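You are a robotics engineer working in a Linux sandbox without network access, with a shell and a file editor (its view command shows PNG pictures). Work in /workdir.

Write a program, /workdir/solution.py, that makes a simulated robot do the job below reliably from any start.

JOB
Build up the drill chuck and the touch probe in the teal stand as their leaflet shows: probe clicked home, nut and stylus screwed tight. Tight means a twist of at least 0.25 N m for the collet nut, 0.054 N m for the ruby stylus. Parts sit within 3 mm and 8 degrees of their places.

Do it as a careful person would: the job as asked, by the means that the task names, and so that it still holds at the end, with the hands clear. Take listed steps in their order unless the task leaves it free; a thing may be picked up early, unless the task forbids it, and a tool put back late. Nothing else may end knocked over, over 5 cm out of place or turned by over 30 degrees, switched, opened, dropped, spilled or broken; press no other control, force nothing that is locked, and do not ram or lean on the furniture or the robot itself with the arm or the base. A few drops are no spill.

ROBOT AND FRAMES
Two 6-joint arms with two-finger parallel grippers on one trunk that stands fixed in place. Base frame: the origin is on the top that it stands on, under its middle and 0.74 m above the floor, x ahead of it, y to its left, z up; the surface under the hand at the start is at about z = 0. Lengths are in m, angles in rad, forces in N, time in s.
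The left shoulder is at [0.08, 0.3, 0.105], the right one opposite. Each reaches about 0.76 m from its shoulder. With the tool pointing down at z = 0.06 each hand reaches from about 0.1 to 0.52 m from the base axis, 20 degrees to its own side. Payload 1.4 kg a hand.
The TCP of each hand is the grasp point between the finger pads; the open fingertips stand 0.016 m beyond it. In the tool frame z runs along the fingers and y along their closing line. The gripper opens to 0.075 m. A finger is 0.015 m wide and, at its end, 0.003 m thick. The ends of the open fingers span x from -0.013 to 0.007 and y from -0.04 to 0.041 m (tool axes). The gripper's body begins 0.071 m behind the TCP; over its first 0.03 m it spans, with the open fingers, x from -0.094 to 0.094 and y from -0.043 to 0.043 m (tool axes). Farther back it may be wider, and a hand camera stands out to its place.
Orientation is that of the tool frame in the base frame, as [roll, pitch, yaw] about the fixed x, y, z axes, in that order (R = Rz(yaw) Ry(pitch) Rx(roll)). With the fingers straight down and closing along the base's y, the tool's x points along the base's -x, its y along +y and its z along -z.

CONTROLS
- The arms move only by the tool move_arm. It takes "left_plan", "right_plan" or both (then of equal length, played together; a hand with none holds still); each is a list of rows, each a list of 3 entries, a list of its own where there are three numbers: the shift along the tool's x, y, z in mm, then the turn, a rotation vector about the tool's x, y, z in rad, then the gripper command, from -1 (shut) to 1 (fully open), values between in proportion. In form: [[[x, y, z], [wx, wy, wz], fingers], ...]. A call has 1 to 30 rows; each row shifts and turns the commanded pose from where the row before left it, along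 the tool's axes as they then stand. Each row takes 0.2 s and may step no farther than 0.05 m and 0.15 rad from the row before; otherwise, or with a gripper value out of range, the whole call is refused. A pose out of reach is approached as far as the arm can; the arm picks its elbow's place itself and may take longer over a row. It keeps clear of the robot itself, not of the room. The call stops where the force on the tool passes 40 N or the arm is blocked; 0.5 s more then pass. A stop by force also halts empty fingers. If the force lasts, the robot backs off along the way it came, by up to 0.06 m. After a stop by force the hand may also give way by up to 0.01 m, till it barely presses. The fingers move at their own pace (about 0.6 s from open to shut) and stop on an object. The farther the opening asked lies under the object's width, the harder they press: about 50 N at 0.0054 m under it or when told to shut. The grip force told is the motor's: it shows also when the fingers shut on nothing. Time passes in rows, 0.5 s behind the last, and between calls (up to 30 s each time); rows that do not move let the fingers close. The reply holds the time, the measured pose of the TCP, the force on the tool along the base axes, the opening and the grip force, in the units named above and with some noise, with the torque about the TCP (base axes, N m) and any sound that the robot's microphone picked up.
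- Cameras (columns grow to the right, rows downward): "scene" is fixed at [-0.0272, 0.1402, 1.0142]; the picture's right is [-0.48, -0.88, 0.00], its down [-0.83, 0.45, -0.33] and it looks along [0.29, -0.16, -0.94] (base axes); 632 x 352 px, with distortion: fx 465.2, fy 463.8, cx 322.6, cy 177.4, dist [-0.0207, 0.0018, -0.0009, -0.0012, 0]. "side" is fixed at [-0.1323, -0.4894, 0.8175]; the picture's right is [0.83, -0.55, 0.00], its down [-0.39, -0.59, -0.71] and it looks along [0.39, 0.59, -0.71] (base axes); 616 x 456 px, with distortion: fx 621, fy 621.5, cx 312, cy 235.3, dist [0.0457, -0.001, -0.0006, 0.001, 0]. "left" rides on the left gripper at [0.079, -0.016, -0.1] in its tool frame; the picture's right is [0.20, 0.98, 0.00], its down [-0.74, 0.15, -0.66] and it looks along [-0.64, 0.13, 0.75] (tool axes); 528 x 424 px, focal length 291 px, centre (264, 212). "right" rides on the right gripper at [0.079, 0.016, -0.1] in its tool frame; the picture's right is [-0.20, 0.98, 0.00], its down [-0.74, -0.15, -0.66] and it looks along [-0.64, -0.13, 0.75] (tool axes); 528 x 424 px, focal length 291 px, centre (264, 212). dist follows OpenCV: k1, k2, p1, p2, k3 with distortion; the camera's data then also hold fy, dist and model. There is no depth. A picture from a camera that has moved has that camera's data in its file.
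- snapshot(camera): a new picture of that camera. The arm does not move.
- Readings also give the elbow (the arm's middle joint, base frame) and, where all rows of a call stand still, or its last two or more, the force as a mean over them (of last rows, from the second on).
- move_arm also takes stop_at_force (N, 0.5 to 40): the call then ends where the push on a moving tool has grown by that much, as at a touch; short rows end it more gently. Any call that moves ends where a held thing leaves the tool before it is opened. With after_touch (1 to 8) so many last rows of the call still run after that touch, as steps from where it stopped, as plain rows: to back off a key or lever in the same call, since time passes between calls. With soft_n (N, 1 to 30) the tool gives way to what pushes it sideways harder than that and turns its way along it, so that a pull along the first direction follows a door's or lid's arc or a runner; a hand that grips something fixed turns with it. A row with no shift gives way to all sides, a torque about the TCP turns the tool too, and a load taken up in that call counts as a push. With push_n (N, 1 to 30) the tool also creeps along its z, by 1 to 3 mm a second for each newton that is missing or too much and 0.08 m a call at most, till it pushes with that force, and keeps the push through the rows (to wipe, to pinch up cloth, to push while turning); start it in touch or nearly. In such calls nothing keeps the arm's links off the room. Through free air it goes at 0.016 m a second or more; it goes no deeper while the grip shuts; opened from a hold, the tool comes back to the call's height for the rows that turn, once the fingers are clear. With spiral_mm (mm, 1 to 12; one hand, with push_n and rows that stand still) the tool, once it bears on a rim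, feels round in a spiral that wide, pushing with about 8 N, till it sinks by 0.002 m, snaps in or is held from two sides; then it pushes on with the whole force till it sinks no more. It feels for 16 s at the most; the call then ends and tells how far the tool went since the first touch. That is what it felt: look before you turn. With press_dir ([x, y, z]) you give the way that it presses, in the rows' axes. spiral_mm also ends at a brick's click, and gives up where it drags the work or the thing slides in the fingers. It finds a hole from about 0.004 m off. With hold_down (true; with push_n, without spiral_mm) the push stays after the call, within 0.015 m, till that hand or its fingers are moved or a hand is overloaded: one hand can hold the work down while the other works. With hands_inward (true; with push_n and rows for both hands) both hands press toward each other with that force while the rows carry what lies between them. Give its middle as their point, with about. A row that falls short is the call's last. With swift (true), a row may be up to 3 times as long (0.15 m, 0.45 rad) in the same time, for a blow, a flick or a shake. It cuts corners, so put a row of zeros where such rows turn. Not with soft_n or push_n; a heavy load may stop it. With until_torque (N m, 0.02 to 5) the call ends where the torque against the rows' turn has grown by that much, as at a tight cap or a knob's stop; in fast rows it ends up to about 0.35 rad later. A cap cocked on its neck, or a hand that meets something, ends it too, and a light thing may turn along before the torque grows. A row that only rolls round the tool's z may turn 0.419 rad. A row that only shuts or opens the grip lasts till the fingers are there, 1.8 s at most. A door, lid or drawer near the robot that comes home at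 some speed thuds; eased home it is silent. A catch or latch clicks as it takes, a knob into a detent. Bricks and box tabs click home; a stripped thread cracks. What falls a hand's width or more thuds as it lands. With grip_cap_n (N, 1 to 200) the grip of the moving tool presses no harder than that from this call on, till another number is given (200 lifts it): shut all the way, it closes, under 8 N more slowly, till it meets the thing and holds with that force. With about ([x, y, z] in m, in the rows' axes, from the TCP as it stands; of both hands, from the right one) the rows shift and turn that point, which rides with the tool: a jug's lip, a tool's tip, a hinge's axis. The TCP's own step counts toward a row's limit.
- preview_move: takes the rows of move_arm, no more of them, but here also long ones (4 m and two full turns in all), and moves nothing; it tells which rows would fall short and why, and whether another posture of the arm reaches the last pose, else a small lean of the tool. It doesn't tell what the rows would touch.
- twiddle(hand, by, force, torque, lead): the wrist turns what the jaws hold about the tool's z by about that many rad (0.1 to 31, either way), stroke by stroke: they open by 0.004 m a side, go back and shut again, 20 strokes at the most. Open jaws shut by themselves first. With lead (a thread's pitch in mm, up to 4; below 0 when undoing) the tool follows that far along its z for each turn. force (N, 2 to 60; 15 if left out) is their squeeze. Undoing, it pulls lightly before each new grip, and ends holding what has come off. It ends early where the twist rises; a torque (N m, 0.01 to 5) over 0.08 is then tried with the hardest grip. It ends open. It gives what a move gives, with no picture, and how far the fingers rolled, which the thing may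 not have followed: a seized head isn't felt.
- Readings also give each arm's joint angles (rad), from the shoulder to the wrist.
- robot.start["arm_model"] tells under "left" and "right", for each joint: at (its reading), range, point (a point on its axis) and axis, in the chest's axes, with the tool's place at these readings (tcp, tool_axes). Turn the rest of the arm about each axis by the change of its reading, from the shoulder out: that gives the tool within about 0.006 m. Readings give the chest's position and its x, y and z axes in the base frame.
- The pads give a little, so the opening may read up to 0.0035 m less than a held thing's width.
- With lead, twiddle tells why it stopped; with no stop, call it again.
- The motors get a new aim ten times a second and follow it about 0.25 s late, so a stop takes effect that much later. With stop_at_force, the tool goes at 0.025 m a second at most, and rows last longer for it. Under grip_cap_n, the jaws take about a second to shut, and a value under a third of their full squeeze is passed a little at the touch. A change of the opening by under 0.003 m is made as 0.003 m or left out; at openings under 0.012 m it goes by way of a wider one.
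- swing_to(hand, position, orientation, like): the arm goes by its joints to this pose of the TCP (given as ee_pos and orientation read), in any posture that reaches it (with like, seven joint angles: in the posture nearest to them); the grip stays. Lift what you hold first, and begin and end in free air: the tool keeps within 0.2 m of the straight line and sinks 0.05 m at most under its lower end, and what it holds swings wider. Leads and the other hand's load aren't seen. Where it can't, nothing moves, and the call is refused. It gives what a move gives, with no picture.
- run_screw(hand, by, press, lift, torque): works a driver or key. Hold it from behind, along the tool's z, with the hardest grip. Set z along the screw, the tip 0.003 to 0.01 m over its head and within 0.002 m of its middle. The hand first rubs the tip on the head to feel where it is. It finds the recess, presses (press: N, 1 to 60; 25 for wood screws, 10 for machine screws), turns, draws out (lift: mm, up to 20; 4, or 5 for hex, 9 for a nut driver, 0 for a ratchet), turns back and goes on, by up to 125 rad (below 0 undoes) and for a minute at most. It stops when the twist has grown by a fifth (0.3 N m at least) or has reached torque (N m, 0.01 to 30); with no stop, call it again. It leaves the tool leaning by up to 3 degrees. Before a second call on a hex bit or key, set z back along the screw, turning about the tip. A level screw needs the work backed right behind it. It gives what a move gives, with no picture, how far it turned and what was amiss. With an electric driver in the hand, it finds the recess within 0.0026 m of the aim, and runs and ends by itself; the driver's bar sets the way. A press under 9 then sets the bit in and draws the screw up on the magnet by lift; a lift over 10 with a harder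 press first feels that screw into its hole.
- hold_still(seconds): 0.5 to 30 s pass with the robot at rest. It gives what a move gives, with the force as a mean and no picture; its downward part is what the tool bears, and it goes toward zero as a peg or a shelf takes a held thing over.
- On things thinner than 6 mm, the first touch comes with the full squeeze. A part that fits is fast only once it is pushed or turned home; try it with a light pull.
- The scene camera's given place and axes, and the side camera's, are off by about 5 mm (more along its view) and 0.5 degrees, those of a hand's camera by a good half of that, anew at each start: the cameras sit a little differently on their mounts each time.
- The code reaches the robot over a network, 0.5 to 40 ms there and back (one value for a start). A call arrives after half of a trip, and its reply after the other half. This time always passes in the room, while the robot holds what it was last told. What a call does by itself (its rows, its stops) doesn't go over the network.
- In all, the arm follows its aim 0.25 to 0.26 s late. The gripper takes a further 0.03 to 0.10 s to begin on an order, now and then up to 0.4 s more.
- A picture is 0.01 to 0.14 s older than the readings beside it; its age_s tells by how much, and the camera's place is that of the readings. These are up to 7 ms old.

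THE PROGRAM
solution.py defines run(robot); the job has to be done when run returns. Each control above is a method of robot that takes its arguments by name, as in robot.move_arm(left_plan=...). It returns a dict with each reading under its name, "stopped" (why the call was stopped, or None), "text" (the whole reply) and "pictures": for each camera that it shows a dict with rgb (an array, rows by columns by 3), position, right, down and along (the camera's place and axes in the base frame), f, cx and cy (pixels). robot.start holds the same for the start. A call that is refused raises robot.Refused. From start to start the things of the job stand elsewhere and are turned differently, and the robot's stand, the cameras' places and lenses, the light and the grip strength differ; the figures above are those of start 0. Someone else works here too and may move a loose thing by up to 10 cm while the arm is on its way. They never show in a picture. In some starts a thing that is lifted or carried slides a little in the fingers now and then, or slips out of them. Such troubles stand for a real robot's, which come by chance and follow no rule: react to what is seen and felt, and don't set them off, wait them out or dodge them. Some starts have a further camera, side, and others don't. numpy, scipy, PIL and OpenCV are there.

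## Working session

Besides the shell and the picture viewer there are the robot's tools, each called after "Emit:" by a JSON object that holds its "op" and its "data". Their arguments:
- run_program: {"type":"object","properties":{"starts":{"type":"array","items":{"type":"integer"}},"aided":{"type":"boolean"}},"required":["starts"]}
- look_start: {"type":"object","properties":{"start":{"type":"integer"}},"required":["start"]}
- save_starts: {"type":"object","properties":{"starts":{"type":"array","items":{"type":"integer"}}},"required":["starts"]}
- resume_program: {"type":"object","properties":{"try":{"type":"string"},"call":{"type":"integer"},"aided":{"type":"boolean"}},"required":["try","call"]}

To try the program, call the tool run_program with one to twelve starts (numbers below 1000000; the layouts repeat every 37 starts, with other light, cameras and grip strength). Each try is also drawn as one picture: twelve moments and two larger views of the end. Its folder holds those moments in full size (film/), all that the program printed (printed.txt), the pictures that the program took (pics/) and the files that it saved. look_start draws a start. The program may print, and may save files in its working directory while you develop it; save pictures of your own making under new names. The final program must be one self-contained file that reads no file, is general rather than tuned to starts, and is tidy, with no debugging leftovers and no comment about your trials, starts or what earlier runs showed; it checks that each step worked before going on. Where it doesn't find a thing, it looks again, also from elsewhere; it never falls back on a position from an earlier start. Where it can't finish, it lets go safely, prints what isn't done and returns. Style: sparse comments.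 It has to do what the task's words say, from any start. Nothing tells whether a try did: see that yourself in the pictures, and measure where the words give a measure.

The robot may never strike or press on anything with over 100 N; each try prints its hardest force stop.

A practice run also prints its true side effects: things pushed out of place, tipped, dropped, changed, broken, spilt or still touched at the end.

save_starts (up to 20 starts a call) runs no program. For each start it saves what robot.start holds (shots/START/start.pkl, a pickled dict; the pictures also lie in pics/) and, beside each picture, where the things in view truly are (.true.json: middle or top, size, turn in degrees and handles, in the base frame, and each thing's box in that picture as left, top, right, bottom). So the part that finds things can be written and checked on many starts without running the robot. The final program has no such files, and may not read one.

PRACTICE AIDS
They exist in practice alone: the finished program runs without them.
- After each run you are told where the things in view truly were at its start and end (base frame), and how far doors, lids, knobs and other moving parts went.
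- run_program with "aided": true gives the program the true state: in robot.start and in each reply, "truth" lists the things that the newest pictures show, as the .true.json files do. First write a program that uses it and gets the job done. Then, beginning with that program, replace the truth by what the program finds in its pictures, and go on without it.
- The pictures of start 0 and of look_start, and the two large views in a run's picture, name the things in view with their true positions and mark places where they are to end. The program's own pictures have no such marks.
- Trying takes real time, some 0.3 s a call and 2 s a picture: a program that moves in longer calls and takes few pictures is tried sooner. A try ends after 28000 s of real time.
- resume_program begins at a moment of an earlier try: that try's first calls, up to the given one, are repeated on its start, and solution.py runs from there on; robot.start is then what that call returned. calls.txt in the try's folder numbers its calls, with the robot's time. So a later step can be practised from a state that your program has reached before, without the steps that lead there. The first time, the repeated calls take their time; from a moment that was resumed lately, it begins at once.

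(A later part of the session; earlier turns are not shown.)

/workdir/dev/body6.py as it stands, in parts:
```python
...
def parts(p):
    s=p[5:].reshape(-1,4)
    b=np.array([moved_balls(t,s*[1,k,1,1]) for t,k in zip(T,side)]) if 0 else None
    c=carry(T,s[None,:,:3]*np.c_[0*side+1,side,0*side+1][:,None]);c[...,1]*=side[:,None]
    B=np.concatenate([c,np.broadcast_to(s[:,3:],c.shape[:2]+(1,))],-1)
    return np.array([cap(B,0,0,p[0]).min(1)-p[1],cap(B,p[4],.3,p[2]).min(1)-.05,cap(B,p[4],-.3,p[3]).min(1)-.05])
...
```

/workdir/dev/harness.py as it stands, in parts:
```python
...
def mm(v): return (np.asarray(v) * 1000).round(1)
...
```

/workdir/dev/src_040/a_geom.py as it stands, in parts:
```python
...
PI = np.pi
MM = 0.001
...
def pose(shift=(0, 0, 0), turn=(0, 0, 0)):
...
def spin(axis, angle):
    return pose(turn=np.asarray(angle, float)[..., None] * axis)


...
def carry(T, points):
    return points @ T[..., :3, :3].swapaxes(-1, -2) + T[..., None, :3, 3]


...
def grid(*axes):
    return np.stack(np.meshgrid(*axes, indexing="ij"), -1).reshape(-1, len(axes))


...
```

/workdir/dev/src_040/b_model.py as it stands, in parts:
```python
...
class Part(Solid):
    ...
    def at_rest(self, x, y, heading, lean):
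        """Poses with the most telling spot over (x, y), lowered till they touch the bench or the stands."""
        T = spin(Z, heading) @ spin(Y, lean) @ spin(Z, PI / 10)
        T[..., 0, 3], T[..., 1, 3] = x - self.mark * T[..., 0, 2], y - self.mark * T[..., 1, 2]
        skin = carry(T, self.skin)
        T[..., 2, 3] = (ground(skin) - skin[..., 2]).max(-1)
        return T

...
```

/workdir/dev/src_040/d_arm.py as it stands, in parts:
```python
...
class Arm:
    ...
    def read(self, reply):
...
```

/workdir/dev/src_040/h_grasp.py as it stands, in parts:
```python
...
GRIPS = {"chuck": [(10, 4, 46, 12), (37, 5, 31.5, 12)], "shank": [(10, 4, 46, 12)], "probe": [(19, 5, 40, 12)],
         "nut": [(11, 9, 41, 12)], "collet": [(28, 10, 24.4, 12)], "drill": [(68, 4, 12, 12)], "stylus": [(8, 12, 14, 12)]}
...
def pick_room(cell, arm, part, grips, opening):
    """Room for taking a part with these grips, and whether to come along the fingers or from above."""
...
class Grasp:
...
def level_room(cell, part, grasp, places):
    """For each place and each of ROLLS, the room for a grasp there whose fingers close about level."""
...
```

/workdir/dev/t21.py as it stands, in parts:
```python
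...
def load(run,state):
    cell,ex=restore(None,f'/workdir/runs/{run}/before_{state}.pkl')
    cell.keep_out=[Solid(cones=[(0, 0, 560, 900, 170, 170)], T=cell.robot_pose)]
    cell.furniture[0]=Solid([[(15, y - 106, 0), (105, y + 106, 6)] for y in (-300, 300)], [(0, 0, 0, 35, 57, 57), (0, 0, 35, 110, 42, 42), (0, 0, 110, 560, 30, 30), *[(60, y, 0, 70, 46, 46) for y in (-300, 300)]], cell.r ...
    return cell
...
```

```bash
cd /workdir && ls runs/040_start62 | head -80; grep -vE "shoving|  low|fit " runs/040_start62/dev.txt | cut -c1-220 | sed -n 1,140p
```

```text
001_take_chuck.jpg
002_hold_chuck.jpg
003_hold_chuck.jpg
004_sight_chuck0.jpg
005_sight_chuck1.jpg
006_sight_chuck0.jpg
007_stand_chuck0.jpg
008_stand_chuck1.jpg
009_stand_chuck0.jpg
010_take_shank.jpg
011_hold_shank.jpg
012_hold_shank.jpg
013_sight_shank0.jpg
014_sight_shank1.jpg
015_sight_shank2.jpg
016_sight_shank0.jpg
017_sight_shank1.jpg
018_stand_shank0.jpg
019_stand_shank1.jpg
020_shove.jpg
021_shove.jpg
022_shove.jpg
023_shove.jpg
024_shove.jpg
before_chuck.pkl
before_collet.pkl
before_rescue.pkl
before_shank.pkl
calls.txt
dev.txt
film
film.png
log.pkl
pics
printed.txt
solution.py
  leaflet [137.1  45.5   1.6]
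  leaflet [ 156.  -551.4    3.7]
  leaflet [138.5  46.6  -0.2]
  leaflet [ 158.8 -552.3   -0.4]
    shank true [ 140.  -108.5   23. ] 90 173.0 mine-true (array([ 0.3,  0.3, -0.8]), 90)
    probe true [-125.    24.5   20. ] 90 91.0 mine-true (array([-0.5,  1.3, -0.2]), 91)
    chuck true [-34.  240.5  22. ] 90 18.0 mine-true (array([-0.5,  1.5, -0.8]), 90)
    nut true [   5.  -167.5   32. ] 0 -91.0 mine-true (array([ 0.4, -0.4, -0.5]), 0)
    collet true [-141.  -303.5   16. ] 0 11.0 mine-true (array([-0.3, -0.3,  0.3]), 0)
    drill true [ -58.  -210.5   52. ] 0 -90.0 mine-true (array([-0.2, -0.4,  0.7]), 1)
    stylus true [   4.  -210.5   47. ] 0 -90.0 mine-true (array([ 0. , -0.1,  0.3]), 0)
state before_rescue clock 119.0
===== chuck 119.0 56 442
state before_chuck clock 119.0
  take chuck left at 37.0 lean 72.0 room 4.8 True 0.62 [-0.5  0.1  0.1 -7.3 23.  -0.6]
  at tcp [  7.3 256.3  25. ] miss [ 0.3  0.2  0.9  0.1 -1.9 -4.8] lag [-1.7 -4.2  4.8 -0.  -4.8 -2.9] [-0.9 -1.3  0.4] F [-3.4 -1.7  0. ] open 44.0
  shut tcp [  7.3 256.   24. ] miss [ 0.3  0.6  1.9  0.4  0.4 -4.6] lag [ 3.  -3.8  0.8  5.8 -3.7 -3.7] [-1.  -0.1  1.4] F [-1.1 -0.1  0.5] open 30.5
  hold chuck True 0.59 [   1.9   -0.6   -7.5   75.9 -203.5   37.3]
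  hold chuck False 0.65 [ 0.1  0.1 -0.1  2.2 -1.8 -0. ]
  sight 2 0.67 [  0.3   0.8   1.4 -61.7 -13.1   1.2]
    chuck true [  2.   46.5 164. ] 4 -74.0 mine-true (array([-0. ,  0.7, -0.2]), 4)
  sight 1 0.66 [-0.1 -0.2  0.2  3.  -2.3  0. ]
    chuck true [  0.   46.5 153. ] 0 -75.0 mine-true (array([-0.1,  0.7,  0.1]), 0)
  hover tcp [ -1.8  50.4 194.6] miss [ 0.8 -0.5  1.1 -1.7 -5.2  1. ] lag [-0.1 -2.6 -2.6  1.6  1.5  0.8] [-0.1  0.2  1.2] F [-3.5 -1.1 -8.4] open 30.0
  height 89.0
  standing 2 [(np.float64(0.68), np.float64(89.3)), (np.float64(0.69), np.float64(89.4))] [ 0.3 46.8 89.4] [8.4 2.7]
    chuck true [ 1.  45.5 80. ] 0 -74.0 mine-true (array([-0.8,  1.3,  0.2]), 1)
  turner left lean 10.0 span 130.0
    keys 24.0 -9.3 0.46
  standing 1 [(np.float64(0.63), np.float64(80.1)), (np.float64(0.64), np.float64(80.5))] [-0.2 47.2 80.5] [-2.7  1.5]
    chuck true [ 0.  46.5 71. ] 0 -92.0 mine-true (array([-0.2,  0.7,  0.3]), 0)
===== shank 273.0 160 581
state before_shank clock 273.0
  take shank right at 18.0 lean -45.0 room 3.0 True 0.7 [ -0.9   0.8   0.2 -20.9   2.3   8.3]
  at tcp [ 134.  -149.9   26.5] miss [ 0.4  0.1  0.3 -4.   3.6 -4.3] lag [ 5.2  5.6 -3.6  1.4 -7.8 -7.3] [-0.3  0.9 -1.6] F [-2.4 -0.7 -0.3] open 51.9
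  shut tcp [ 134.5 -150.2   26.6] miss [-0.1  0.5  0.2 -1.9  5.2 -2.5] lag [ 5.4  6.1 -3.1  1.4 -4.6 -6.5] [-0.8  1.3 -1.7] F [-1.2 -0.8  0.4] open 44.8
  hold shank False 0.86 [ -0.    1.6   0.5  19.6  -2.5 -16.8]
  hold shank True 0.73 [-0.9  0.4 -1.5 -0.4 28.6  0.1]
  sight 3 0.73 [  0.7  -0.2   2.7  11.7 -43.2  -0.2]
    shank true [ -1.  -46.5 155. ] 1 -91.0 mine-true (array([ 0.4,  0.6, -0.2]), 1)
  sight 2 0.75 [ 0.   0.3 -0.1 -0.1  1.4 -0. ]
    shank true [  0.  -47.5 145. ] 0 -91.0 mine-true (array([-0.5,  0.3,  0.6]), 0)
  hover tcp [ -3.6 -47.4 188.1] miss [-0.2 -0.1 -0.1 -2.   0.6  0.8] lag [ 1.3  2.1 -3.8  3.6 -0.8 -3.7] [-0.3  0.3  0.4] F [-0.3 -2.5 -6.3] open 44.7
  height 85.3
  standing 2 [(np.float64(0.6), np.float64(79.9)), (np.float64(0.59), np.float64(79.9))] [ -0.1 -47.3  79.9] [ 9.7 -0.5]
    shank true [  0.  -47.5  64. ] 0 -90.0 mine-true (array([-0.2,  0.3, -0.3]), 1)
===== collet 360.0 237 659
state before_collet clock 360.0
  shove True [ 0.3  2.8 -0.2  0.7 -4.3  0. ] collet left [-129.4 -295.    38.6] [-0.4  -0.62 -0.68] [-0.21  0.78 -0.59] [ 17.1 -47.    0. ] False
 search collet [-0.1243 -0.3509  0.0003]
  leaflet [137.5  45.9   0.5]
  leaflet [ 156.9 -551.2    2.6]
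    probe true [-125.    24.5   20. ] 90 91.0 mine-true (array([-0.5,  1.3, -0.2]), 91)
    nut true [   5.  -167.5   32. ] 0 -91.0 mine-true (array([ 0.4, -0.4, -0.5]), 0)
    collet true [-124.  -317.5   11. ] 82 18.0 mine-true (array([-0.3, -0.5,  1.1]), 81)
    drill true [ -58.  -210.5   52. ] 0 -90.0 mine-true (array([-0.2, -0.4,  0.7]), 1)
    stylus true [   4.  -210.5   47. ] 0 -90.0 mine-true (array([ 0. , -0.1,  0.3]), 0)
  shove False [  0.5   2.8   0.5  44.8  25.7 -17.3] collet left [-130.5 -281.6   23.5] [-0.32 -0.56 -0.77] [-0.42  0.81 -0.41] [ 11.1 -16.6   0. ] False
 search collet [-0.1219 -0.3215  0.0095]
  leaflet [138.1  46.3   0.3]
  leaflet [ 157.6 -549.9    1.1]
    probe true [-125.    24.5   20. ] 90 91.0 mine-true (array([-0.5,  1.3, -0.2]), 91)
    nut true [   5.  -167.5   32. ] 0 -91.0 mine-true (array([ 0.4, -0.4, -0.5]), 0)
    collet true [-119.  -328.5   11. ] 82 11.0 mine-true (array([-0. , -0.9, -0. ]), 84)
    drill true [ -58.  -210.5   52. ] 0 -90.0 mine-true (array([-0.2, -0.4,  0.7]), 1)
    stylus true [   4.  -210.5   47. ] 0 -90.0 mine-true (array([ 0. , -0.1,  0.3]), 0)
  shove True [-1.4  1.8 -0.1  3.2  6.8 49. ] collet left [-112.1 -312.1   32.2] [-0.02 -0.65 -0.76] [-0.22  0.74 -0.63] [-29.2 136.9   0. ] False
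 search collet [-0.1245 -0.3145  0.0094]
  leaflet [137.9  46.    0.4]
  leaflet [ 156.5 -551.4    3.1]
    probe true [-125.    24.5   20. ] 90 91.0 mine-true (array([-0.5,  1.3, -0.2]), 91)
    nut true [   5.  -167.5   32. ] 0 -91.0 mine-true (array([ 0.4, -0.4, -0.5]), 0)
    collet true [-125.  -332.5   11. ] 82 17.0 mine-true (array([-0.2, -0.6,  1. ]), 84)
    drill true [ -58.  -210.5   52. ] 0 -90.0 mine-true (array([-0.2, -0.4,  0.7]), 1)
    stylus true [   4.  -210.5   47. ] 0 -90.0 mine-true (array([ 0. , -0.1,  0.3]), 0)
  shove False [-0.9  2.1 -0.6 -6.7  0.3 24.2] collet left [-131.4 -294.2   22.2] [-0.21 -0.71 -0.67] [-0.53  0.66 -0.54] [ 12.3 -27.3   0. ] False
 search collet [-0.1184 -0.3456  0.0103]
  leaflet [138.2  46.4  -0.3]
  leaflet [ 157.5 -551.4    1. ]
    probe true [-125.    24.5   20. ] 90 91.0 mine-true (array([-0.5,  1.3, -0.2]), 91)
    nut true [   5.  -167.5   32. ] 0 -91.0 mine-true (array([ 0.4, -0.4, -0.5]), 0)
    collet true [-120.  -352.5   11. ] 82 3.0 mine-true (array([ 0.2, -1.3,  0.5]), 83)
    drill true [ -58.  -210.5   52. ] 0 -90.0 mine-true (array([-0.2, -0.4,  0.7]), 1)
    stylus true [   4.  -210.5   47. ] 0 -90.0 mine-true (array([ 0. , -0.1,  0.3]), 0)
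TROUBLE collet 695.3 the hands can't get at the collet
 search collet [-0.1223 -0.3381  0.0094]
  leaflet [138.   46.3   0.1]
  leaflet [ 157.3 -551.4    1.4]
    probe true [-125.    24.5   20. ] 90 91.0 mine-true (array([-0.5,  1.3, -0.2]), 91)
    nut true [   5.  -167.5   32. ] 0 -91.0 mine-true (array([ 0.4, -0.4, -0.5]), 0)
    collet true [-120.  -352.5   11. ] 82 3.0 mine-true (array([-0.2, -1. ,  1. ]), 84)
    drill true [ -58.  -210.5   52. ] 0 -90.0 mine-true (array([-0.2, -0.4,  0.7]), 1)
    stylus true [   4.  -210.5   47. ] 0 -90.0 mine-true (array([ 0. , -0.1,  0.3]), 0)
TROUBLE collet 724.0 the hands can't get at the collet
 search collet [-0.1227 -0.3378  0.0103]
  leaflet [138.3  46.3  -0.1]
  leaflet [ 157.9 -550.6    0.9]
    probe true [-125.    24.5   20. ] 90 91.0 mine-true (array([-0.5,  1.3, -0.2]), 91)
    nut true [   5.  -167.5   32. ] 0 -91.0 mine-true (array([ 0.4, -0.4, -0.5]), 0)
    collet true [-120.  -352.5   11. ] 82 3.0 mine-true (array([ 0.1, -1.1,  0.4]), 84)
    drill true [ -58.  -210.5   52. ] 0 -90.0 mine-true (array([-0.2, -0.4,  0.7]), 1)
    stylus true [   4.  -210.5   47. ] 0 -90.0 mine-true (array([ 0. , -0.1,  0.3]), 0)
TROUBLE collet 771.3 the hands can't get at the collet
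 search collet [-0.1224 -0.3378  0.0097]
  leaflet [138.2  46.6   0. ]
  leaflet [ 156.9 -551.3    2.7]
    probe true [-125.    24.5   20. ] 90 91.0 mine-true (array([-0.5,  1.3, -0.2]), 91)
    nut true [   5.  -167.5   32. ] 0 -91.0 mine-true (array([ 0.4, -0.4, -0.5]), 0)
    collet true [-120.  -352.5   11. ] 82 3.0 mine-true (array([ 2.9, -2.3, -1.6]), 84)
    drill true [ -58.  -210.5   52. ] 0 -90.0 mine-true (array([-0.2, -0.4,  0.7]), 1)
    stylus true [   4.  -210.5   47. ] 0 -90.0 mine-true (array([ 0. , -0.1,  0.3]), 0)
TROUBLE collet 820.4 the hands can't get at the collet
 search collet [-0.121  -0.3394  0.0077]
  leaflet [138.2  46.2  -0. ]
  leaflet [ 157.4 -551.5    1.7]
    probe true [-125.    24.5   20. ] 90 91.0 mine-true (array([-0.5,  1.3, -0.2]), 91)
    nut true [   5.  -167.5   32. ] 0 -91.0 mine-true (array([ 0.4, -0.4, -0.5]), 0)
    collet true [-120.  -352.5   11. ] 82 3.0 mine-true (array([ 0.1, -2.2, -0.5]), 84)
    drill true [ -58.  -210.5   52. ] 0 -90.0 mine-true (array([-0.2, -0.4,  0.7]), 1)
    stylus true [   4.  -210.5   47. ] 0 -90.0 mine-true (array([ 0. , -0.1,  0.3]), 0)
TROUBLE collet 865.4 the hands can't get at the collet
 search collet [-0.1218 -0.3389  0.0087]
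  leaflet [138.3  46.2  -0.4]
  leaflet [ 157.5 -551.2    1.1]
    probe true [-125.    24.5   20. ] 90 91.0 mine-true (array([-0.5,  1.3, -0.2]), 91)
    nut true [   5.  -167.5   32. ] 0 -91.0 mine-true (array([ 0.4, -0.4, -0.5]), 0)
    collet true [-120.  -352.5   11. ] 82 3.0 mine-true (array([ 0.1, -1.9, -0.7]), 84)
    drill true [ -58.  -210.5   52. ] 0 -90.0 mine-true (array([-0.2, -0.4,  0.7]), 1)
    stylus true [   4.  -210.5   47. ] 0 -90.0 mine-true (array([ 0. , -0.1,  0.3]), 0)
TROUBLE collet 911.4 the hands can't get at the collet
 search collet [-0.122  -0.3387  0.0085]
  leaflet [138.2  45.9  -0.1]
  leaflet [ 157.3 -550.6    1.7]
    probe true [-125.    24.5   20. ] 90 91.0 mine-true (array([-0.5,  1.3, -0.2]), 91)
    nut true [   5.  -167.5   32. ] 0 -91.0 mine-true (array([ 0.4, -0.4, -0.5]), 0)
    collet true [-120.  -352.5   11. ] 82 3.0 mine-true (array([ 0.2, -0.4,  0.4]), 82)
    drill true [ -58.  -210.5   52. ] 0 -90.0 mine-true (array([-0.2, -0.4,  0.7]), 1)
    stylus true [   4.  -210.5   47. ] 0 -90.0 mine-true (array([ 0. , -0.1,  0.3]), 0)
  shove True [ -1.2   0.6  -0.3 -20.4  -2.5   3.9] collet right [-108.4 -353.9   35.8] [-0.36 -0.14 -0.92] [-0.46  0.88  0.05] [-44.8 153.6   0. ] False
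 search collet [-0.1668 -0.1836  0.0092]
```

```bash
cd /workdir && grep -vE "shoving|  low|fit |leaflet|probe true|nut true|drill true|stylus true" runs/040_start62/dev.txt | cut -c1-220 | tail -12; grep -A14 "shove True \[ 0.3" runs/040_start62/dev.txt | cut -c1-220; grep -A12 "shove True" runs/039_start25/dev.txt | cut -c1-220; cat runs/040_start62/printed.txt | tail -5
```

```text
    collet true [-120.  -352.5   11. ] 82 3.0 mine-true (array([ 0.1, -1.9, -0.7]), 84)
TROUBLE collet 911.4 the hands can't get at the collet
 search collet [-0.122  -0.3387  0.0085]
    collet true [-120.  -352.5   11. ] 82 3.0 mine-true (array([ 0.2, -0.4,  0.4]), 82)
  shove True [ -1.2   0.6  -0.3 -20.4  -2.5   3.9] collet right [-108.4 -353.9   35.8] [-0.36 -0.14 -0.92] [-0.46  0.88  0.05] [-44.8 153.6   0. ] False
 search collet [-0.1668 -0.1836  0.0092]
    collet true [-121.  -351.5   11. ] 82 4.0 mine-true (array([ 1.4, -0.5, -0. ]), 82)
TROUBLE collet 1122.2 the hands can't get at the collet
 search collet [-0.1204 -0.3362  0.0086]
    collet true [-121.  -351.5   11. ] 82 4.0 mine-true (array([ 0.2, -1.3,  0.4]), 83)
TROUBLE collet 1155.7 the hands can't get at the collet
END 1155.7 508 1526
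  shove True [ 0.3  2.8 -0.2  0.7 -4.3  0. ] collet left [-129.4 -295.    38.6] [-0.4  -0.62 -0.68] [-0.21  0.78 -0.59] [ 17.1 -47.    0. ] False
    shoving tcp [-129.8 -295.6   64.3] miss [ 0.4  0.7 -0.7  2.8 -1.8 -0.2] lag [-0.7  6.1 -0.6  0.1 -3.  -1.5] [-0.7  0.  -2.7] F [0.5 0.2 4.1] open 0.0
    shoving tcp [-129.9 -294.8   51.3] miss [ 0.5 -0.2 -0.6  4.7 -1.2 -0.2] lag [-0.4 11.2 -9.2  9.1 -1.2 -3.8] [-0.2 -0.1 -3.3] F [ 0.3 -0.7  0.5] open 0.0
    shoving tcp [-129.8 -294.9   45. ] miss [ 0.4 -0.  -1.4 -1.  -2.9  1.8] lag [-1.1 11.  -3.5  1.7  2.  -2.2] [-0.2 -0.1 -4.7] F [-1.   3.4  1.5] open 0.0
    shoving tcp [-130.7 -297.8   44. ] miss [ 1.3  2.8 -5.4 14.6 -1.8  5.9] lag [ 1.3 14.4  5.7  3.1  9.2 -3.4] [  1.3   2.6 -10.2] F [ 3.5 -5.2  2.5] open 0.0
    shoving tcp [-130.4 -301.9   42.8] miss [ 1.  -2.6  1.1 -8.4 -1.5  4.8] lag [ -0.    4.6 -10.4  -2.2   1.3   1. ] [ 1.  -2.7  1.2] F [0.2 3.  1.1] open 0.0
    shoving tcp [-126.6 -310.8   41.4] miss [-0.4 -0.4  2.4 -7.6  4.5 -1. ] lag [ 1.  -0.4 -6.6 -8.7 -5.1  2.7] [ 0.7 -2.9  3.7] F [-1.2  2.7 -0.2] open 0.0
    shoving tcp [-124.  -316.9   39.6] miss [-0.6 -1.   4.2 -8.6  0.6 -0.6] lag [ -0.9  -6.9  -8.  -10.3  -7.6   5.3] [-0.5 -3.9  8. ] F [-4.2  8.9 -1.2] open 0.0
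    shoving tcp [-122.4 -322.9   41. ] miss [ 0.3 -1.7  2.8 -7.9 -0.6 -6.1] lag [  2.6  -4.2 -21.2  -4.6 -12.9  -0.5] [ 1.4 -5.1 10.9] F [ 2.2 -4.   0.9] open 0.0
    shoving tcp [-119.9 -330.5   43.1] miss [ 0.2 -0.8  0.7 -5.6  1.1 -0.4] lag [  0.6  -5.  -19.7 -11.  -15.7   2. ] [ 0.  -5.9 11.7] F [-4.3  9.3 -0.9] open 0.0
    shoving tcp [-118.  -337.3   43.9] miss [ 0.7 -0.8 -0.  -5.8  1.   0.4] lag [  3.4  -5.4 -15.8 -20.3 -18.5   2.9] [ 1.4 -6.3 11.8] F [-1.1  3.8  1.4] open 0.0
    shoving tcp [-114.5 -345.1   42. ] miss [-0.3  0.3  1.8  6.6  1.8 -0.4] lag [  1.6  -0.8 -34.2   0.5 -18.4   2.1] [ 0.4 -5.9 13.7] F [-2.2  4.7 -0.4] open 0.0
 search collet [-0.1243 -0.3509  0.0003]
  leaflet [137.5  45.9   0.5]
  leaflet [ 156.9 -551.2    2.6]
Stopped because the hands can't get at the collet. Not built in: collet, drill, nut, probe, stylus.
```

View /workdir/runs/040_start62/020_shove.jpg

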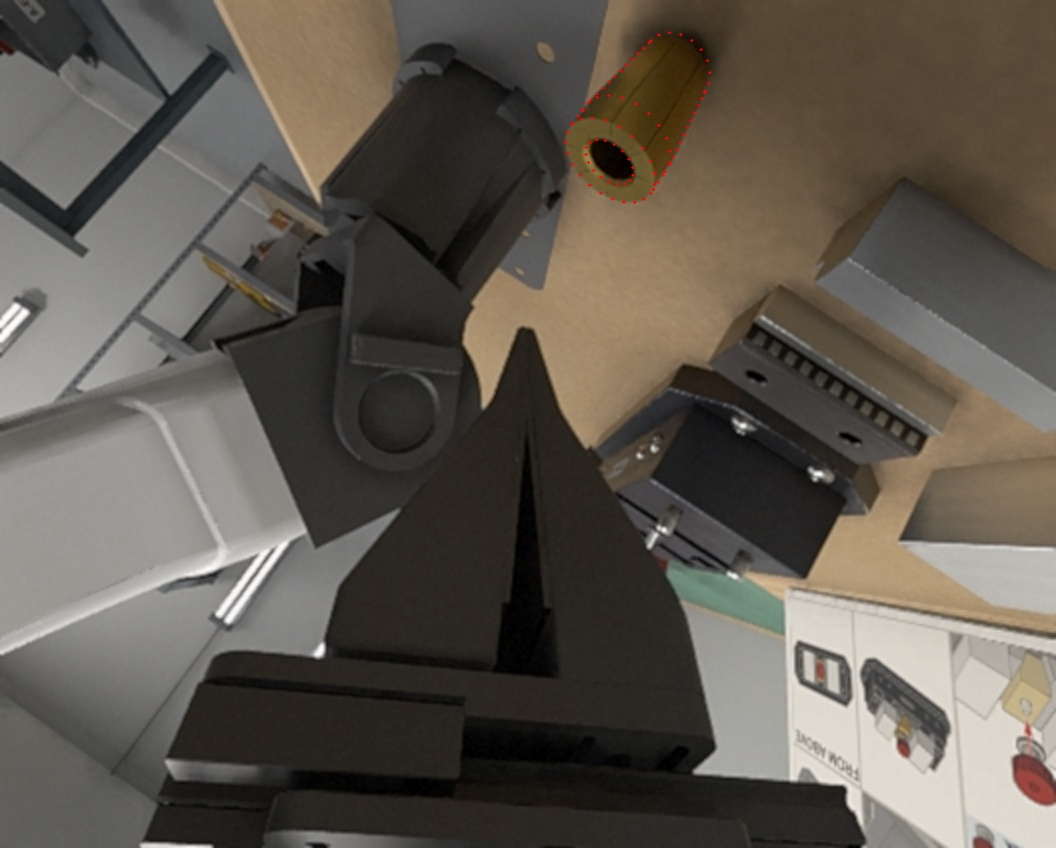

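```bash
cd /workdir && grep -A26 "===== collet" runs/039_start25/dev.txt | grep -v "fit " | cut -c1-220; grep -E "shove |TROUBLE|rescue" runs/039_start27/dev.txt runs/040_start64/dev.txt | cut -c1-220; python - <<'E'
import pickle,numpy as np
L=pickle.load(open('dev/layouts.pkl','rb'))
for i in range(37):
    out=[]
    for t in L[i]:
        if t['name'] in ('collet chuck','probe shank','touch probe','gold collet','collet nut'):
            c=np.array(t['centre'])*1000
            if c[0]<150: out.append((t['name'],c.round().tolist(),t['tilt'],t['yaw']))
    print(i,out)
E
```

```text
===== collet 495.6 303 643
state before_collet clock 495.6
  shove [-0.7  1.7  0.3 -3.8 -4.9  0. ] collet left [-130.9 -294.1   39.2] [-0.53 -0.52 -0.67] [-0.55  0.81 -0.19] [19.9 -2.4  0. ] False
    shoving tcp [-130.1 -294.8   64.7] miss [-0.8  0.7 -0.5  2.6  0.7  1.2] lag [-3.4  1.6  7.  -4.7  8.2  5.8] [-1.2  0.1 -3.4] F [0.9 0.1 1.1] open 0.0
    shoving tcp [-131.4 -293.5   48.9] miss [ 0.5 -0.6  2.3 -6.8  2.5 -3.2] lag [-1.7  2.   0.1 -1.4  1.9  2.4] [-0.7 -0.3 -1.1] F [-5.  10.3  0.4] open 0.0
    shoving tcp [-131.  -294.8   46.4] miss [ 0.2  0.7 -2.2  0.6  4.1 -3.5] lag [-1.2  6.1  2.6 -2.9 -3.5 -1.9] [-1.1  0.3 -3.3] F [ 3.  -5.8  0.8] open 0.0
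    shoving tcp [-132.5 -295.7   44.2] miss [ 1.7  1.6 -5.   9.6 -6.6  7.9] lag [ -1.8   5.4  18.4 -12.9   7.8   0.8] [-0.8  1.6 -8.4] F [ 0.2 -0.7  1.3] open 0.0
    shoving tcp [-132.4 -295.7   44.1] miss [-0.1 -0.   0.2 -0.6  0.8 -0.4] lag [ -1.6   5.3  18.5 -13.1   6.7   0.9] [-0.8  1.6 -8.2] F [0.  0.1 0.5] open 0.0
    shoving tcp [-130.2 -296.6   43.6] miss [ 4.4  0.1  0.4 -1.3 -5.7  5. ] lag [ 4.2  7.4 10.7 -6.8 10.4 -4.5] [ 3.   1.5 -7.9] F [-2.3  2.9  1.1] open 0.0
    shoving tcp [-118.1 -296.6   42.5] miss [-1.  -0.7  1.6 -0.4  4.5 -1.5] lag [ 2.9  9.8  2.  -0.9  6.4 -2.2] [ 2.   0.9 -6.2] F [-1.7  2.3  0.1] open 0.0
    shoving tcp [-111.7 -298.4   39. ] miss [-0.8  0.2  5.  -1.9  5.8 -1.4] lag [ 3.2  5.5 -6.9 12.1  0.1 -1.2] [ 1.3  1.2 -1.2] F [-1.8  3.2 -1. ] open 0.0
 search collet [-0.122  -0.3046  0.0008]
  leaflet [138.1  46.6   0.9]
  leaflet [ 157.6 -551.9    1.1]
    probe true [-125.    24.5   20. ] 90 91.0 mine-true (array([-0.4,  1.5, -0.3]), 90)
    nut true [   5.  -167.5   32. ] 0 -91.0 mine-true (array([ 0.5, -0.6, -0.4]), 0)
    collet true [-128.  -299.5   11. ] 82 4.0 mine-true (array([-0. , -1. , -1.4]), 82)
    drill true [ -58.  -210.5   52. ] 0 -90.0 mine-true (array([ 0.1, -0.2,  0.7]), 0)
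    stylus true [   4.  -210.5   47. ] 0 -90.0 mine-true (array([ 0.2, -0.2,  0.2]), 0)
  take collet right at 28.0 lean 90.0 room 0.1 True 0.74 [  0.9   0.5   0.1   5.5 -14.3 -30.8]
runs/039_start27/dev.txt:state before_rescue clock 112.7
runs/039_start27/dev.txt:TROUBLE collet 505.9 the collet isn't where it was
runs/039_start27/dev.txt:  shove [-0.4  0.4  0.6  2.9  4.8  0. ] collet left [-133.4  156.3   27.1] [-0.28  0.1  -0.96] [ 0.43  0.9  -0.03] [11.1 69.1  0. ] True
runs/039_start27/dev.txt:TROUBLE collet 593.2 the hands can't get at the collet
runs/039_start27/dev.txt:TROUBLE collet 649.7 the hands can't get at the collet
runs/039_start27/dev.txt:TROUBLE collet 706.8 the hands can't get at the collet
runs/039_start27/dev.txt:  shove [-0.4  0.2 -0.2  3.1  1.6  0. ] collet left [-143.9  210.    42.1] [ 0.09  0.24 -0.97] [-0.99  0.13 -0.06] [ 33.7 -37.    0. ] True
runs/039_start27/dev.txt:TROUBLE collet 831.9 the hands can't get at the collet
runs/039_start27/dev.txt:  shove [-0.1  0.4  0.3  1.2  0.8  0. ] collet left [-147.6  205.1   42.2] [ 0.24  0.31 -0.92] [-0.94  0.32 -0.14] [ 34.6 -49.    0. ] True
runs/039_start27/dev.txt:TROUBLE stylus 1732.7 the stylus isn't on its seat
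runs/040_start64/dev.txt:state before_rescue clock 106.5
runs/040_start64/dev.txt:TROUBLE chuck 198.4 the chuck slipped out of the fingers
runs/040_start64/dev.txt:TROUBLE collet 643.2 the collet slipped out of the fingers
runs/040_start64/dev.txt:  shove False [-1.3 -1.2  1.2 -4.1 -2.4 35.6] collet left [ 23.4 121.5  33.3] [ 0.5   0.03 -0.86] [-0.86 -0.09 -0.5 ] [-108.7  -16.7    0. ] True
0 [('gold collet', [127.0, 47.0, 16.0], 0, -58.0)]
1 [('gold collet', [126.0, -58.0, 16.0], 0, 114.0)]
2 [('gold collet', [112.0, -121.0, 16.0], 0, -25.0)]
3 [('collet chuck', [122.0, 168.0, 19.0], 76, 24.0)]
4 []
5 []
6 [('gold collet', [137.0, 99.0, 16.0], 0, -46.0), ('touch probe', [58.0, 109.0, 20.0], 90, -150.0)]
7 [('collet chuck', [123.0, 165.0, 22.0], 90, -162.0)]
8 []
9 [('gold collet', [121.0, -82.0, 16.0], 0, 37.0)]
10 []
11 []
12 []
13 [('touch probe', [87.0, 142.0, 20.0], 90, -56.0)]
14 [('collet chuck', [137.0, 544.0, 22.0], 90, -116.0)]
15 [('touch probe', [99.0, 142.0, 20.0], 90, 24.0)]
16 [('gold collet', [116.0, 153.0, 16.0], 0, 53.0), ('probe shank', [123.0, 509.0, 20.0], 84, 106.0)]
17 [('collet chuck', [122.0, -20.0, 20.0], 75, -122.0), ('touch probe', [77.0, 159.0, 20.0], 90, -19.0)]
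18 []
19 [('touch probe', [104.0, -48.0, 20.0], 90, -56.0)]
20 [('probe shank', [141.0, 238.0, 18.0], 75, -19.0)]
21 [('gold collet', [53.0, 101.0, 16.0], 0, -83.0), ('touch probe', [26.0, -114.0, 20.0], 90, 154.0)]
22 [('gold collet', [73.0, 77.0, 16.0], 0, -143.0)]
23 []
24 [('collet chuck', [117.0, 165.0, 22.0], 90, 16.0), ('gold collet', [93.0, -32.0, 16.0], 0, -109.0), ('touch probe', [119.0, 2.0, 20.0], 90, -16.0)]
25 [('gold collet', [116.0, -233.0, 16.0], 0, 11.0), ('touch probe', [132.0, 95.0, 20.0], 90, 91.0)]
26 [('gold collet', [127.0, -128.0, 16.0], 0, 72.0)]
27 [('gold collet', [114.0, 151.0, 16.0], 0, 67.0)]
28 [('probe shank', [114.0, 133.0, 17.0], 76, 7.0)]
29 [('collet chuck', [144.0, 6.0, 22.0], 90, 177.0)]
30 [('collet chuck', [146.0, 38.0, 22.0], 90, -99.0)]
31 []
32 [('collet chuck', [125.0, 88.0, 22.0], 90, -87.0), ('gold collet', [-3.0, -149.0, 16.0], 0, 125.0), ('touch probe', [94.0, -53.0, 20.0], 90, -74.0)]
33 [('touch probe', [69.0, -154.0, 20.0], 90, -107.0)]
34 [('gold collet', [141.0, 178.0, 16.0], 0, -124.0), ('touch probe', [99.0, 136.0, 20.0], 90, -17.0)]
35 [('gold collet', [45.0, -90.0, 16.0], 0, 113.0)]
36 [('gold collet', [86.0, -148.0, 16.0], 0, -146.0)]
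```

```bash
cd /workdir && cat > dev/t32.py <<'E'
__name__='x';exec(open('/workdir/dev/t21.py').read())
cell=load('040_start62','collet');p=cell.parts['collet']
def takeable(T):
    best=np.full(len(T),-1.)
    for arm in cell.arms:
        for lean in np.radians([15,35,52,72,90,-15,-35,-52,-72,-90]):
            best=np.maximum(best,level_room(cell,p,Grasp(arm,GRIPS['collet'][0],lean),T).max(1))
    return best
xs=np.arange(110,200,10);ys=np.arange(-320,-150,15)
G=grid(ys,xs)[:,::-1]*MM
W=carry(cell.robot_pose,np.column_stack([G,0*G[:,0]]))
for name,h,l in (('up',0,0),('lie0',0,84),('lie45',45,84),('lie-45',-45,84),('lie90',90,84)):
    t0=time.time()
    T=p.at_rest(W[:,0],W[:,1],np.full(len(W),np.radians(h)),np.full(len(W),np.radians(l)))
    r=takeable(T).reshape(len(ys),len(xs))
    print(name,round(time.time()-t0,1),xs)
    for y,row in zip(ys,r): print(y,' '.join('%5.1f'%(v*1000) if v>-.004 else '    .' for v in row))
E
python dev/t32.py
```

```text
up 6.5 [110 120 130 140 150 160 170 180 190]
-320     .     .     .     .     .     .     .     .     .
-305     .     .     .     .     .     .     .     .     .
-290     .     .     .     .     .     .     .     .     .
-275     .     .     .     .     .     .     .     .     .
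-260     .     .     .     .     .     .     .     .     .
-245     .     .     .     .     .     .     .     .     .
-230     .     .  -3.4  -1.4     .     .     .     .     .
-215     .     .   3.3   0.3  -0.5  -0.6  -1.2     .     .
-200     .     .   2.5   5.4   4.8   6.2   4.4  -1.9     .
-185   2.9   2.3   6.5   5.5   7.4   5.5   2.7  -1.6   1.7
-170  11.1  12.1  10.6  11.0   6.2   5.0   9.6  11.9  11.7
-155  18.1  18.1  14.7  14.3  13.8   8.5  11.6  10.3   9.5
lie0 0.4 [110 120 130 140 150 160 170 180 190]
-320     .     .     .     .     .     .     .     .     .
-305     .     .     .     .     .     .     .     .     .
-290     .     .     .     .     .     .     .     .     .
-275     .     .     .     .     .     .     .     .     .
-260     .     .     .     .     .     .     .     .     .
-245     .     .     .     .     .     .     .     .     .
-230     .     .     .     .     .     .     .     .     .
-215     .  -3.4   0.0     .     .     .     .     .     .
-200     .  -3.8   0.0     .     .     .     .     .     .
-185     .     .     .     .     .     .     .     .     .
-170     .     .     .     .     .  -1.5   1.2     .     .
-155   4.2   4.2   4.2   4.0  -0.6   5.3   2.0  -2.5  -2.3
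lie45 0.6 [110 120 130 140 150 160 170 180 190]
-320     .     .     .     .     .     .     .     .     .
-305     .     .     .     .     .     .     .     .     .
-290     .     .     .     .     .     .     .     .     .
-275     .     .     .     .     .     .     .     .     .
-260     .     .     .     .     .     .     .     .     .
-245     .     .     .     .     .     .     .     .     .
-230     .     .     .     .     .     .     .     .     .
-215     .     .     .     .     .     .     .     .     .
-200     .  -3.7  -2.0     .     .     .     .     .     .
-185  -1.9   2.1   2.1   0.7  -3.2     .     .     .     .
-170   2.1   2.1  -2.7  -2.2   2.1   2.4   4.0   2.4  -2.2
-155   2.1  -0.6   2.4  -1.2     .  -2.3   0.6   4.9   4.2
lie-45 0.4 [110 120 130 140 150 160 170 180 190]
-320     .     .     .     .     .     .     .     .     .
-305     .     .     .     .     .     .     .     .     .
-290     .     .     .     .     .     .     .     .     .
-275     .     .     .     .     .     .     .     .     .
-260     .     .     .     .     .     .     .     .     .
-245     .     .     .     .     .     .     .     .     .
-230     .     .     .     .     .     .     .     .     .
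-215     .     .     .     .     .     .     .     .     .
-200     .     .     .     .     .  -3.8     .     .     .
-185     .     .  -3.8   0.6   2.9   1.1     .     .     .
-170     .     .  -2.1   0.3  -2.4     .  -3.8  -3.8  -0.6
-155   5.7   5.7   5.7  -0.3     .  -1.4     .     .  -0.1
lie90 0.6 [110 120 130 140 150 160 170 180 190]
-320     .     .     .     .     .     .     .     .     .
-305     .     .     .     .     .     .     .     .     .
-290     .     .     .     .     .     .     .     .     .
-275     .     .     .     .     .     .     .     .     .
-260     .     .     .     .     .     .     .     .     .
-245     .     .     .     .     .     .     .     .     .
-230     .     .     .     .     .     .     .     .     .
-215     .     .     .     .     .     .     .     .     .
-200     .     .     .     .     .     .     .     .     .
-185   1.1   1.1   1.1   1.1     .     .     .     .     .
-170   2.1   2.1   3.4   2.1  -3.7     .     .     .   3.7
-155   2.1   3.6   3.6   5.4  -3.1     .     .     .   2.5
```

```bash
cd /workdir && cat > dev/t33.py <<'E'
__name__='x';exec(open('/workdir/dev/t21.py').read())
import sys
for run in ('040_start62','039_start25'):
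  cell=load(run,'collet');p=cell.parts['collet']
  print(run,mm(carry(inv(cell.robot_pose),p.T[None,:3,3])))
  R=np.radians(np.arange(-180,180,4))
  for arm in cell.arms:
    for cant in (0,10,-10,17,-17,25,-25,33,-33):
      out=[]
      for along,depth,play in ((26,11,10),(22,12,10)):
        L=np.radians(np.arange(-70,71,7))
        H=spin(Z,R[None,:])@pose(along*MM*Z)@spin(X,np.radians(cant))@spin(Y,PI-L[:,None])@pose([.003,0,-depth*MM])
        room,above=pick_room(cell,arm,p,H,.0244+play*MM+abs(cant)*.0002)
        i,j=np.unravel_index(room.argmax(),room.shape)
        out.append((float(mm(room.max())),int((room>0).sum()),round(np.degrees(L[i])),(p.T@H[i,j])[:3,2].round(2),(p.T@H[i,j])[:3,1].round(2)))
      print(arm.name,cant,out)
E
python dev/t33.py
```

```text
040_start62 [[ 115.3 -232.9    0.3]]
left 0 [(-1000.0, 0, -70, array([ 0.89,  0.29, -0.34]), array([ 0.31, -0.95,  0.  ])), (-1000.0, 0, -70, array([ 0.89,  0.29, -0.34]), array([ 0.31, -0.95,  0.  ]))]
left 10 [(-1000.0, 0, -70, array([ 0.91,  0.24, -0.34]), array([ 0.31, -0.94,  0.17])), (-1000.0, 0, -70, array([ 0.91,  0.24, -0.34]), array([ 0.31, -0.94,  0.17]))]
left -10 [(-1000.0, 0, -70, array([ 0.87,  0.35, -0.34]), array([ 0.31, -0.94, -0.17])), (-1000.0, 0, -70, array([ 0.87,  0.35, -0.34]), array([ 0.31, -0.94, -0.17]))]
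left 17 [(-1000.0, 0, -70, array([ 0.92,  0.2 , -0.33]), array([ 0.3 , -0.91,  0.29])), (-1000.0, 0, -70, array([ 0.92,  0.2 , -0.33]), array([ 0.3 , -0.91,  0.29]))]
left -17 [(-1000.0, 0, -70, array([ 0.86,  0.39, -0.33]), array([ 0.3 , -0.91, -0.29])), (-1000.0, 0, -70, array([ 0.86,  0.39, -0.33]), array([ 0.3 , -0.91, -0.29]))]
left 25 [(-1000.0, 0, -70, array([ 0.94,  0.16, -0.31]), array([ 0.28, -0.86,  0.42])), (-1000.0, 0, -70, array([ 0.94,  0.16, -0.31]), array([ 0.28, -0.86,  0.42]))]
left -25 [(-1000.0, 0, -70, array([ 0.85,  0.43, -0.31]), array([ 0.28, -0.86, -0.42])), (-1000.0, 0, -70, array([ 0.85,  0.43, -0.31]), array([ 0.28, -0.86, -0.42]))]
left 33 [(-1000.0, 0, -70, array([ 0.95,  0.12, -0.29]), array([ 0.26, -0.8 ,  0.54])), (-1000.0, 0, -70, array([ 0.95,  0.12, -0.29]), array([ 0.26, -0.8 ,  0.54]))]
left -33 [(-1000.0, 0, -70, array([ 0.83,  0.47, -0.29]), array([ 0.26, -0.8 , -0.54])), (-1000.0, 0, -70, array([ 0.83,  0.47, -0.29]), array([ 0.26, -0.8 , -0.54]))]
right 0 [(-1000.0, 0, -70, array([ 0.89,  0.29, -0.34]), array([ 0.31, -0.95,  0.  ])), (-1000.0, 0, -70, array([ 0.89,  0.29, -0.34]), array([ 0.31, -0.95,  0.  ]))]
right 10 [(-1000.0, 0, -70, array([ 0.91,  0.24, -0.34]), array([ 0.31, -0.94,  0.17])), (-1000.0, 0, -70, array([ 0.91,  0.24, -0.34]), array([ 0.31, -0.94,  0.17]))]
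right -10 [(-1000.0, 0, -70, array([ 0.87,  0.35, -0.34]), array([ 0.31, -0.94, -0.17])), (-1000.0, 0, -70, array([ 0.87,  0.35, -0.34]), array([ 0.31, -0.94, -0.17]))]
right 17 [(-1000.0, 0, -70, array([ 0.92,  0.2 , -0.33]), array([ 0.3 , -0.91,  0.29])), (-1000.0, 0, -70, array([ 0.92,  0.2 , -0.33]), array([ 0.3 , -0.91,  0.29]))]
right -17 [(-1000.0, 0, -70, array([ 0.86,  0.39, -0.33]), array([ 0.3 , -0.91, -0.29])), (-1000.0, 0, -70, array([ 0.86,  0.39, -0.33]), array([ 0.3 , -0.91, -0.29]))]
right 25 [(-1000.0, 0, -70, array([ 0.94,  0.16, -0.31]), array([ 0.28, -0.86,  0.42])), (-1000.0, 0, -70, array([ 0.94,  0.16, -0.31]), array([ 0.28, -0.86,  0.42]))]
right -25 [(-1000.0, 0, -70, array([ 0.85,  0.43, -0.31]), array([ 0.28, -0.86, -0.42])), (-1000.0, 0, -70, array([ 0.85,  0.43, -0.31]), array([ 0.28, -0.86, -0.42]))]
right 33 [(-1000.0, 0, -70, array([ 0.95,  0.12, -0.29]), array([ 0.26, -0.8 ,  0.54])), (-1000.0, 0, -70, array([ 0.95,  0.12, -0.29]), array([ 0.26, -0.8 ,  0.54]))]
right -33 [(-1000.0, 0, -70, array([ 0.83,  0.47, -0.29]), array([ 0.26, -0.8 , -0.54])), (-1000.0, 0, -70, array([ 0.83,  0.47, -0.29]), array([ 0.26, -0.8 , -0.54]))]
039_start25 [[ 123.6 -232.     0.5]]
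left 0 [(-1000.0, 0, -70, array([ 0.91,  0.25, -0.34]), array([ 0.27, -0.96,  0.  ])), (-1000.0, 0, -70, array([ 0.91,  0.25, -0.34]), array([ 0.27, -0.96,  0.  ]))]
left 10 [(-1000.0, 0, -70, array([ 0.92,  0.2 , -0.34]), array([ 0.27, -0.95,  0.18])), (-1000.0, 0, -70, array([ 0.92,  0.2 , -0.34]), array([ 0.27, -0.95,  0.18]))]
left -10 [(-1000.0, 0, -70, array([ 0.89,  0.31, -0.34]), array([ 0.27, -0.95, -0.17])), (-1000.0, 0, -70, array([ 0.89,  0.31, -0.34]), array([ 0.27, -0.95, -0.17]))]
left 17 [(-1000.0, 0, -70, array([ 0.93,  0.16, -0.33]), array([ 0.26, -0.92,  0.3 ])), (-1000.0, 0, -70, array([ 0.93,  0.16, -0.33]), array([ 0.26, -0.92,  0.3 ]))]
left -17 [(-1000.0, 0, -70, array([ 0.88,  0.35, -0.33]), array([ 0.26, -0.92, -0.29])), (-1000.0, 0, -70, array([ 0.88,  0.35, -0.33]), array([ 0.26, -0.92, -0.29]))]
left 25 [(-1000.0, 0, -70, array([ 0.94,  0.11, -0.31]), array([ 0.24, -0.87,  0.43])), (-1000.0, 0, -70, array([ 0.94,  0.11, -0.31]), array([ 0.24, -0.87,  0.43]))]
left -25 [(-1000.0, 0, -70, array([ 0.87,  0.39, -0.31]), array([ 0.25, -0.87, -0.42])), (-1000.0, 0, -70, array([ 0.87,  0.39, -0.31]), array([ 0.25, -0.87, -0.42]))]
left 33 [(-1000.0, 0, -70, array([ 0.96,  0.07, -0.28]), array([ 0.23, -0.81,  0.55])), (-1000.0, 0, -70, array([ 0.96,  0.07, -0.28]), array([ 0.23, -0.81,  0.55]))]
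left -33 [(-1000.0, 0, -70, array([ 0.86,  0.43, -0.29]), array([ 0.23, -0.81, -0.54])), (-1000.0, 0, -70, array([ 0.86,  0.43, -0.29]), array([ 0.23, -0.81, -0.54]))]
right 0 [(-1000.0, 0, -70, array([ 0.91,  0.25, -0.34]), array([ 0.27, -0.96,  0.  ])), (-1000.0, 0, -70, array([ 0.91,  0.25, -0.34]), array([ 0.27, -0.96,  0.  ]))]
right 10 [(-1000.0, 0, -70, array([ 0.92,  0.2 , -0.34]), array([ 0.27, -0.95,  0.18])), (-1000.0, 0, -70, array([ 0.92,  0.2 , -0.34]), array([ 0.27, -0.95,  0.18]))]
right -10 [(-1000.0, 0, -70, array([ 0.89,  0.31, -0.34]), array([ 0.27, -0.95, -0.17])), (-1000.0, 0, -70, array([ 0.89,  0.31, -0.34]), array([ 0.27, -0.95, -0.17]))]
right 17 [(-1000.0, 0, -70, array([ 0.93,  0.16, -0.33]), array([ 0.26, -0.92,  0.3 ])), (-1000.0, 0, -70, array([ 0.93,  0.16, -0.33]), array([ 0.26, -0.92,  0.3 ]))]
right -17 [(-1000.0, 0, -70, array([ 0.88,  0.35, -0.33]), array([ 0.26, -0.92, -0.29])), (-1000.0, 0, -70, array([ 0.88,  0.35, -0.33]), array([ 0.26, -0.92, -0.29]))]
right 25 [(-1000.0, 0, -70, array([ 0.94,  0.11, -0.31]), array([ 0.24, -0.87,  0.43])), (-1000.0, 0, -70, array([ 0.94,  0.11, -0.31]), array([ 0.24, -0.87,  0.43]))]
right -25 [(-1000.0, 0, -70, array([ 0.87,  0.39, -0.31]), array([ 0.25, -0.87, -0.42])), (-1000.0, 0, -70, array([ 0.87,  0.39, -0.31]), array([ 0.25, -0.87, -0.42]))]
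right 33 [(-1000.0, 0, -70, array([ 0.96,  0.07, -0.28]), array([ 0.23, -0.81,  0.55])), (-1000.0, 0, -70, array([ 0.96,  0.07, -0.28]), array([ 0.23, -0.81,  0.55]))]
right -33 [(-1000.0, 0, -70, array([ 0.86,  0.43, -0.29]), array([ 0.23, -0.81, -0.54])), (-1000.0, 0, -70, array([ 0.86,  0.43, -0.29]), array([ 0.23, -0.81, -0.54]))]
```

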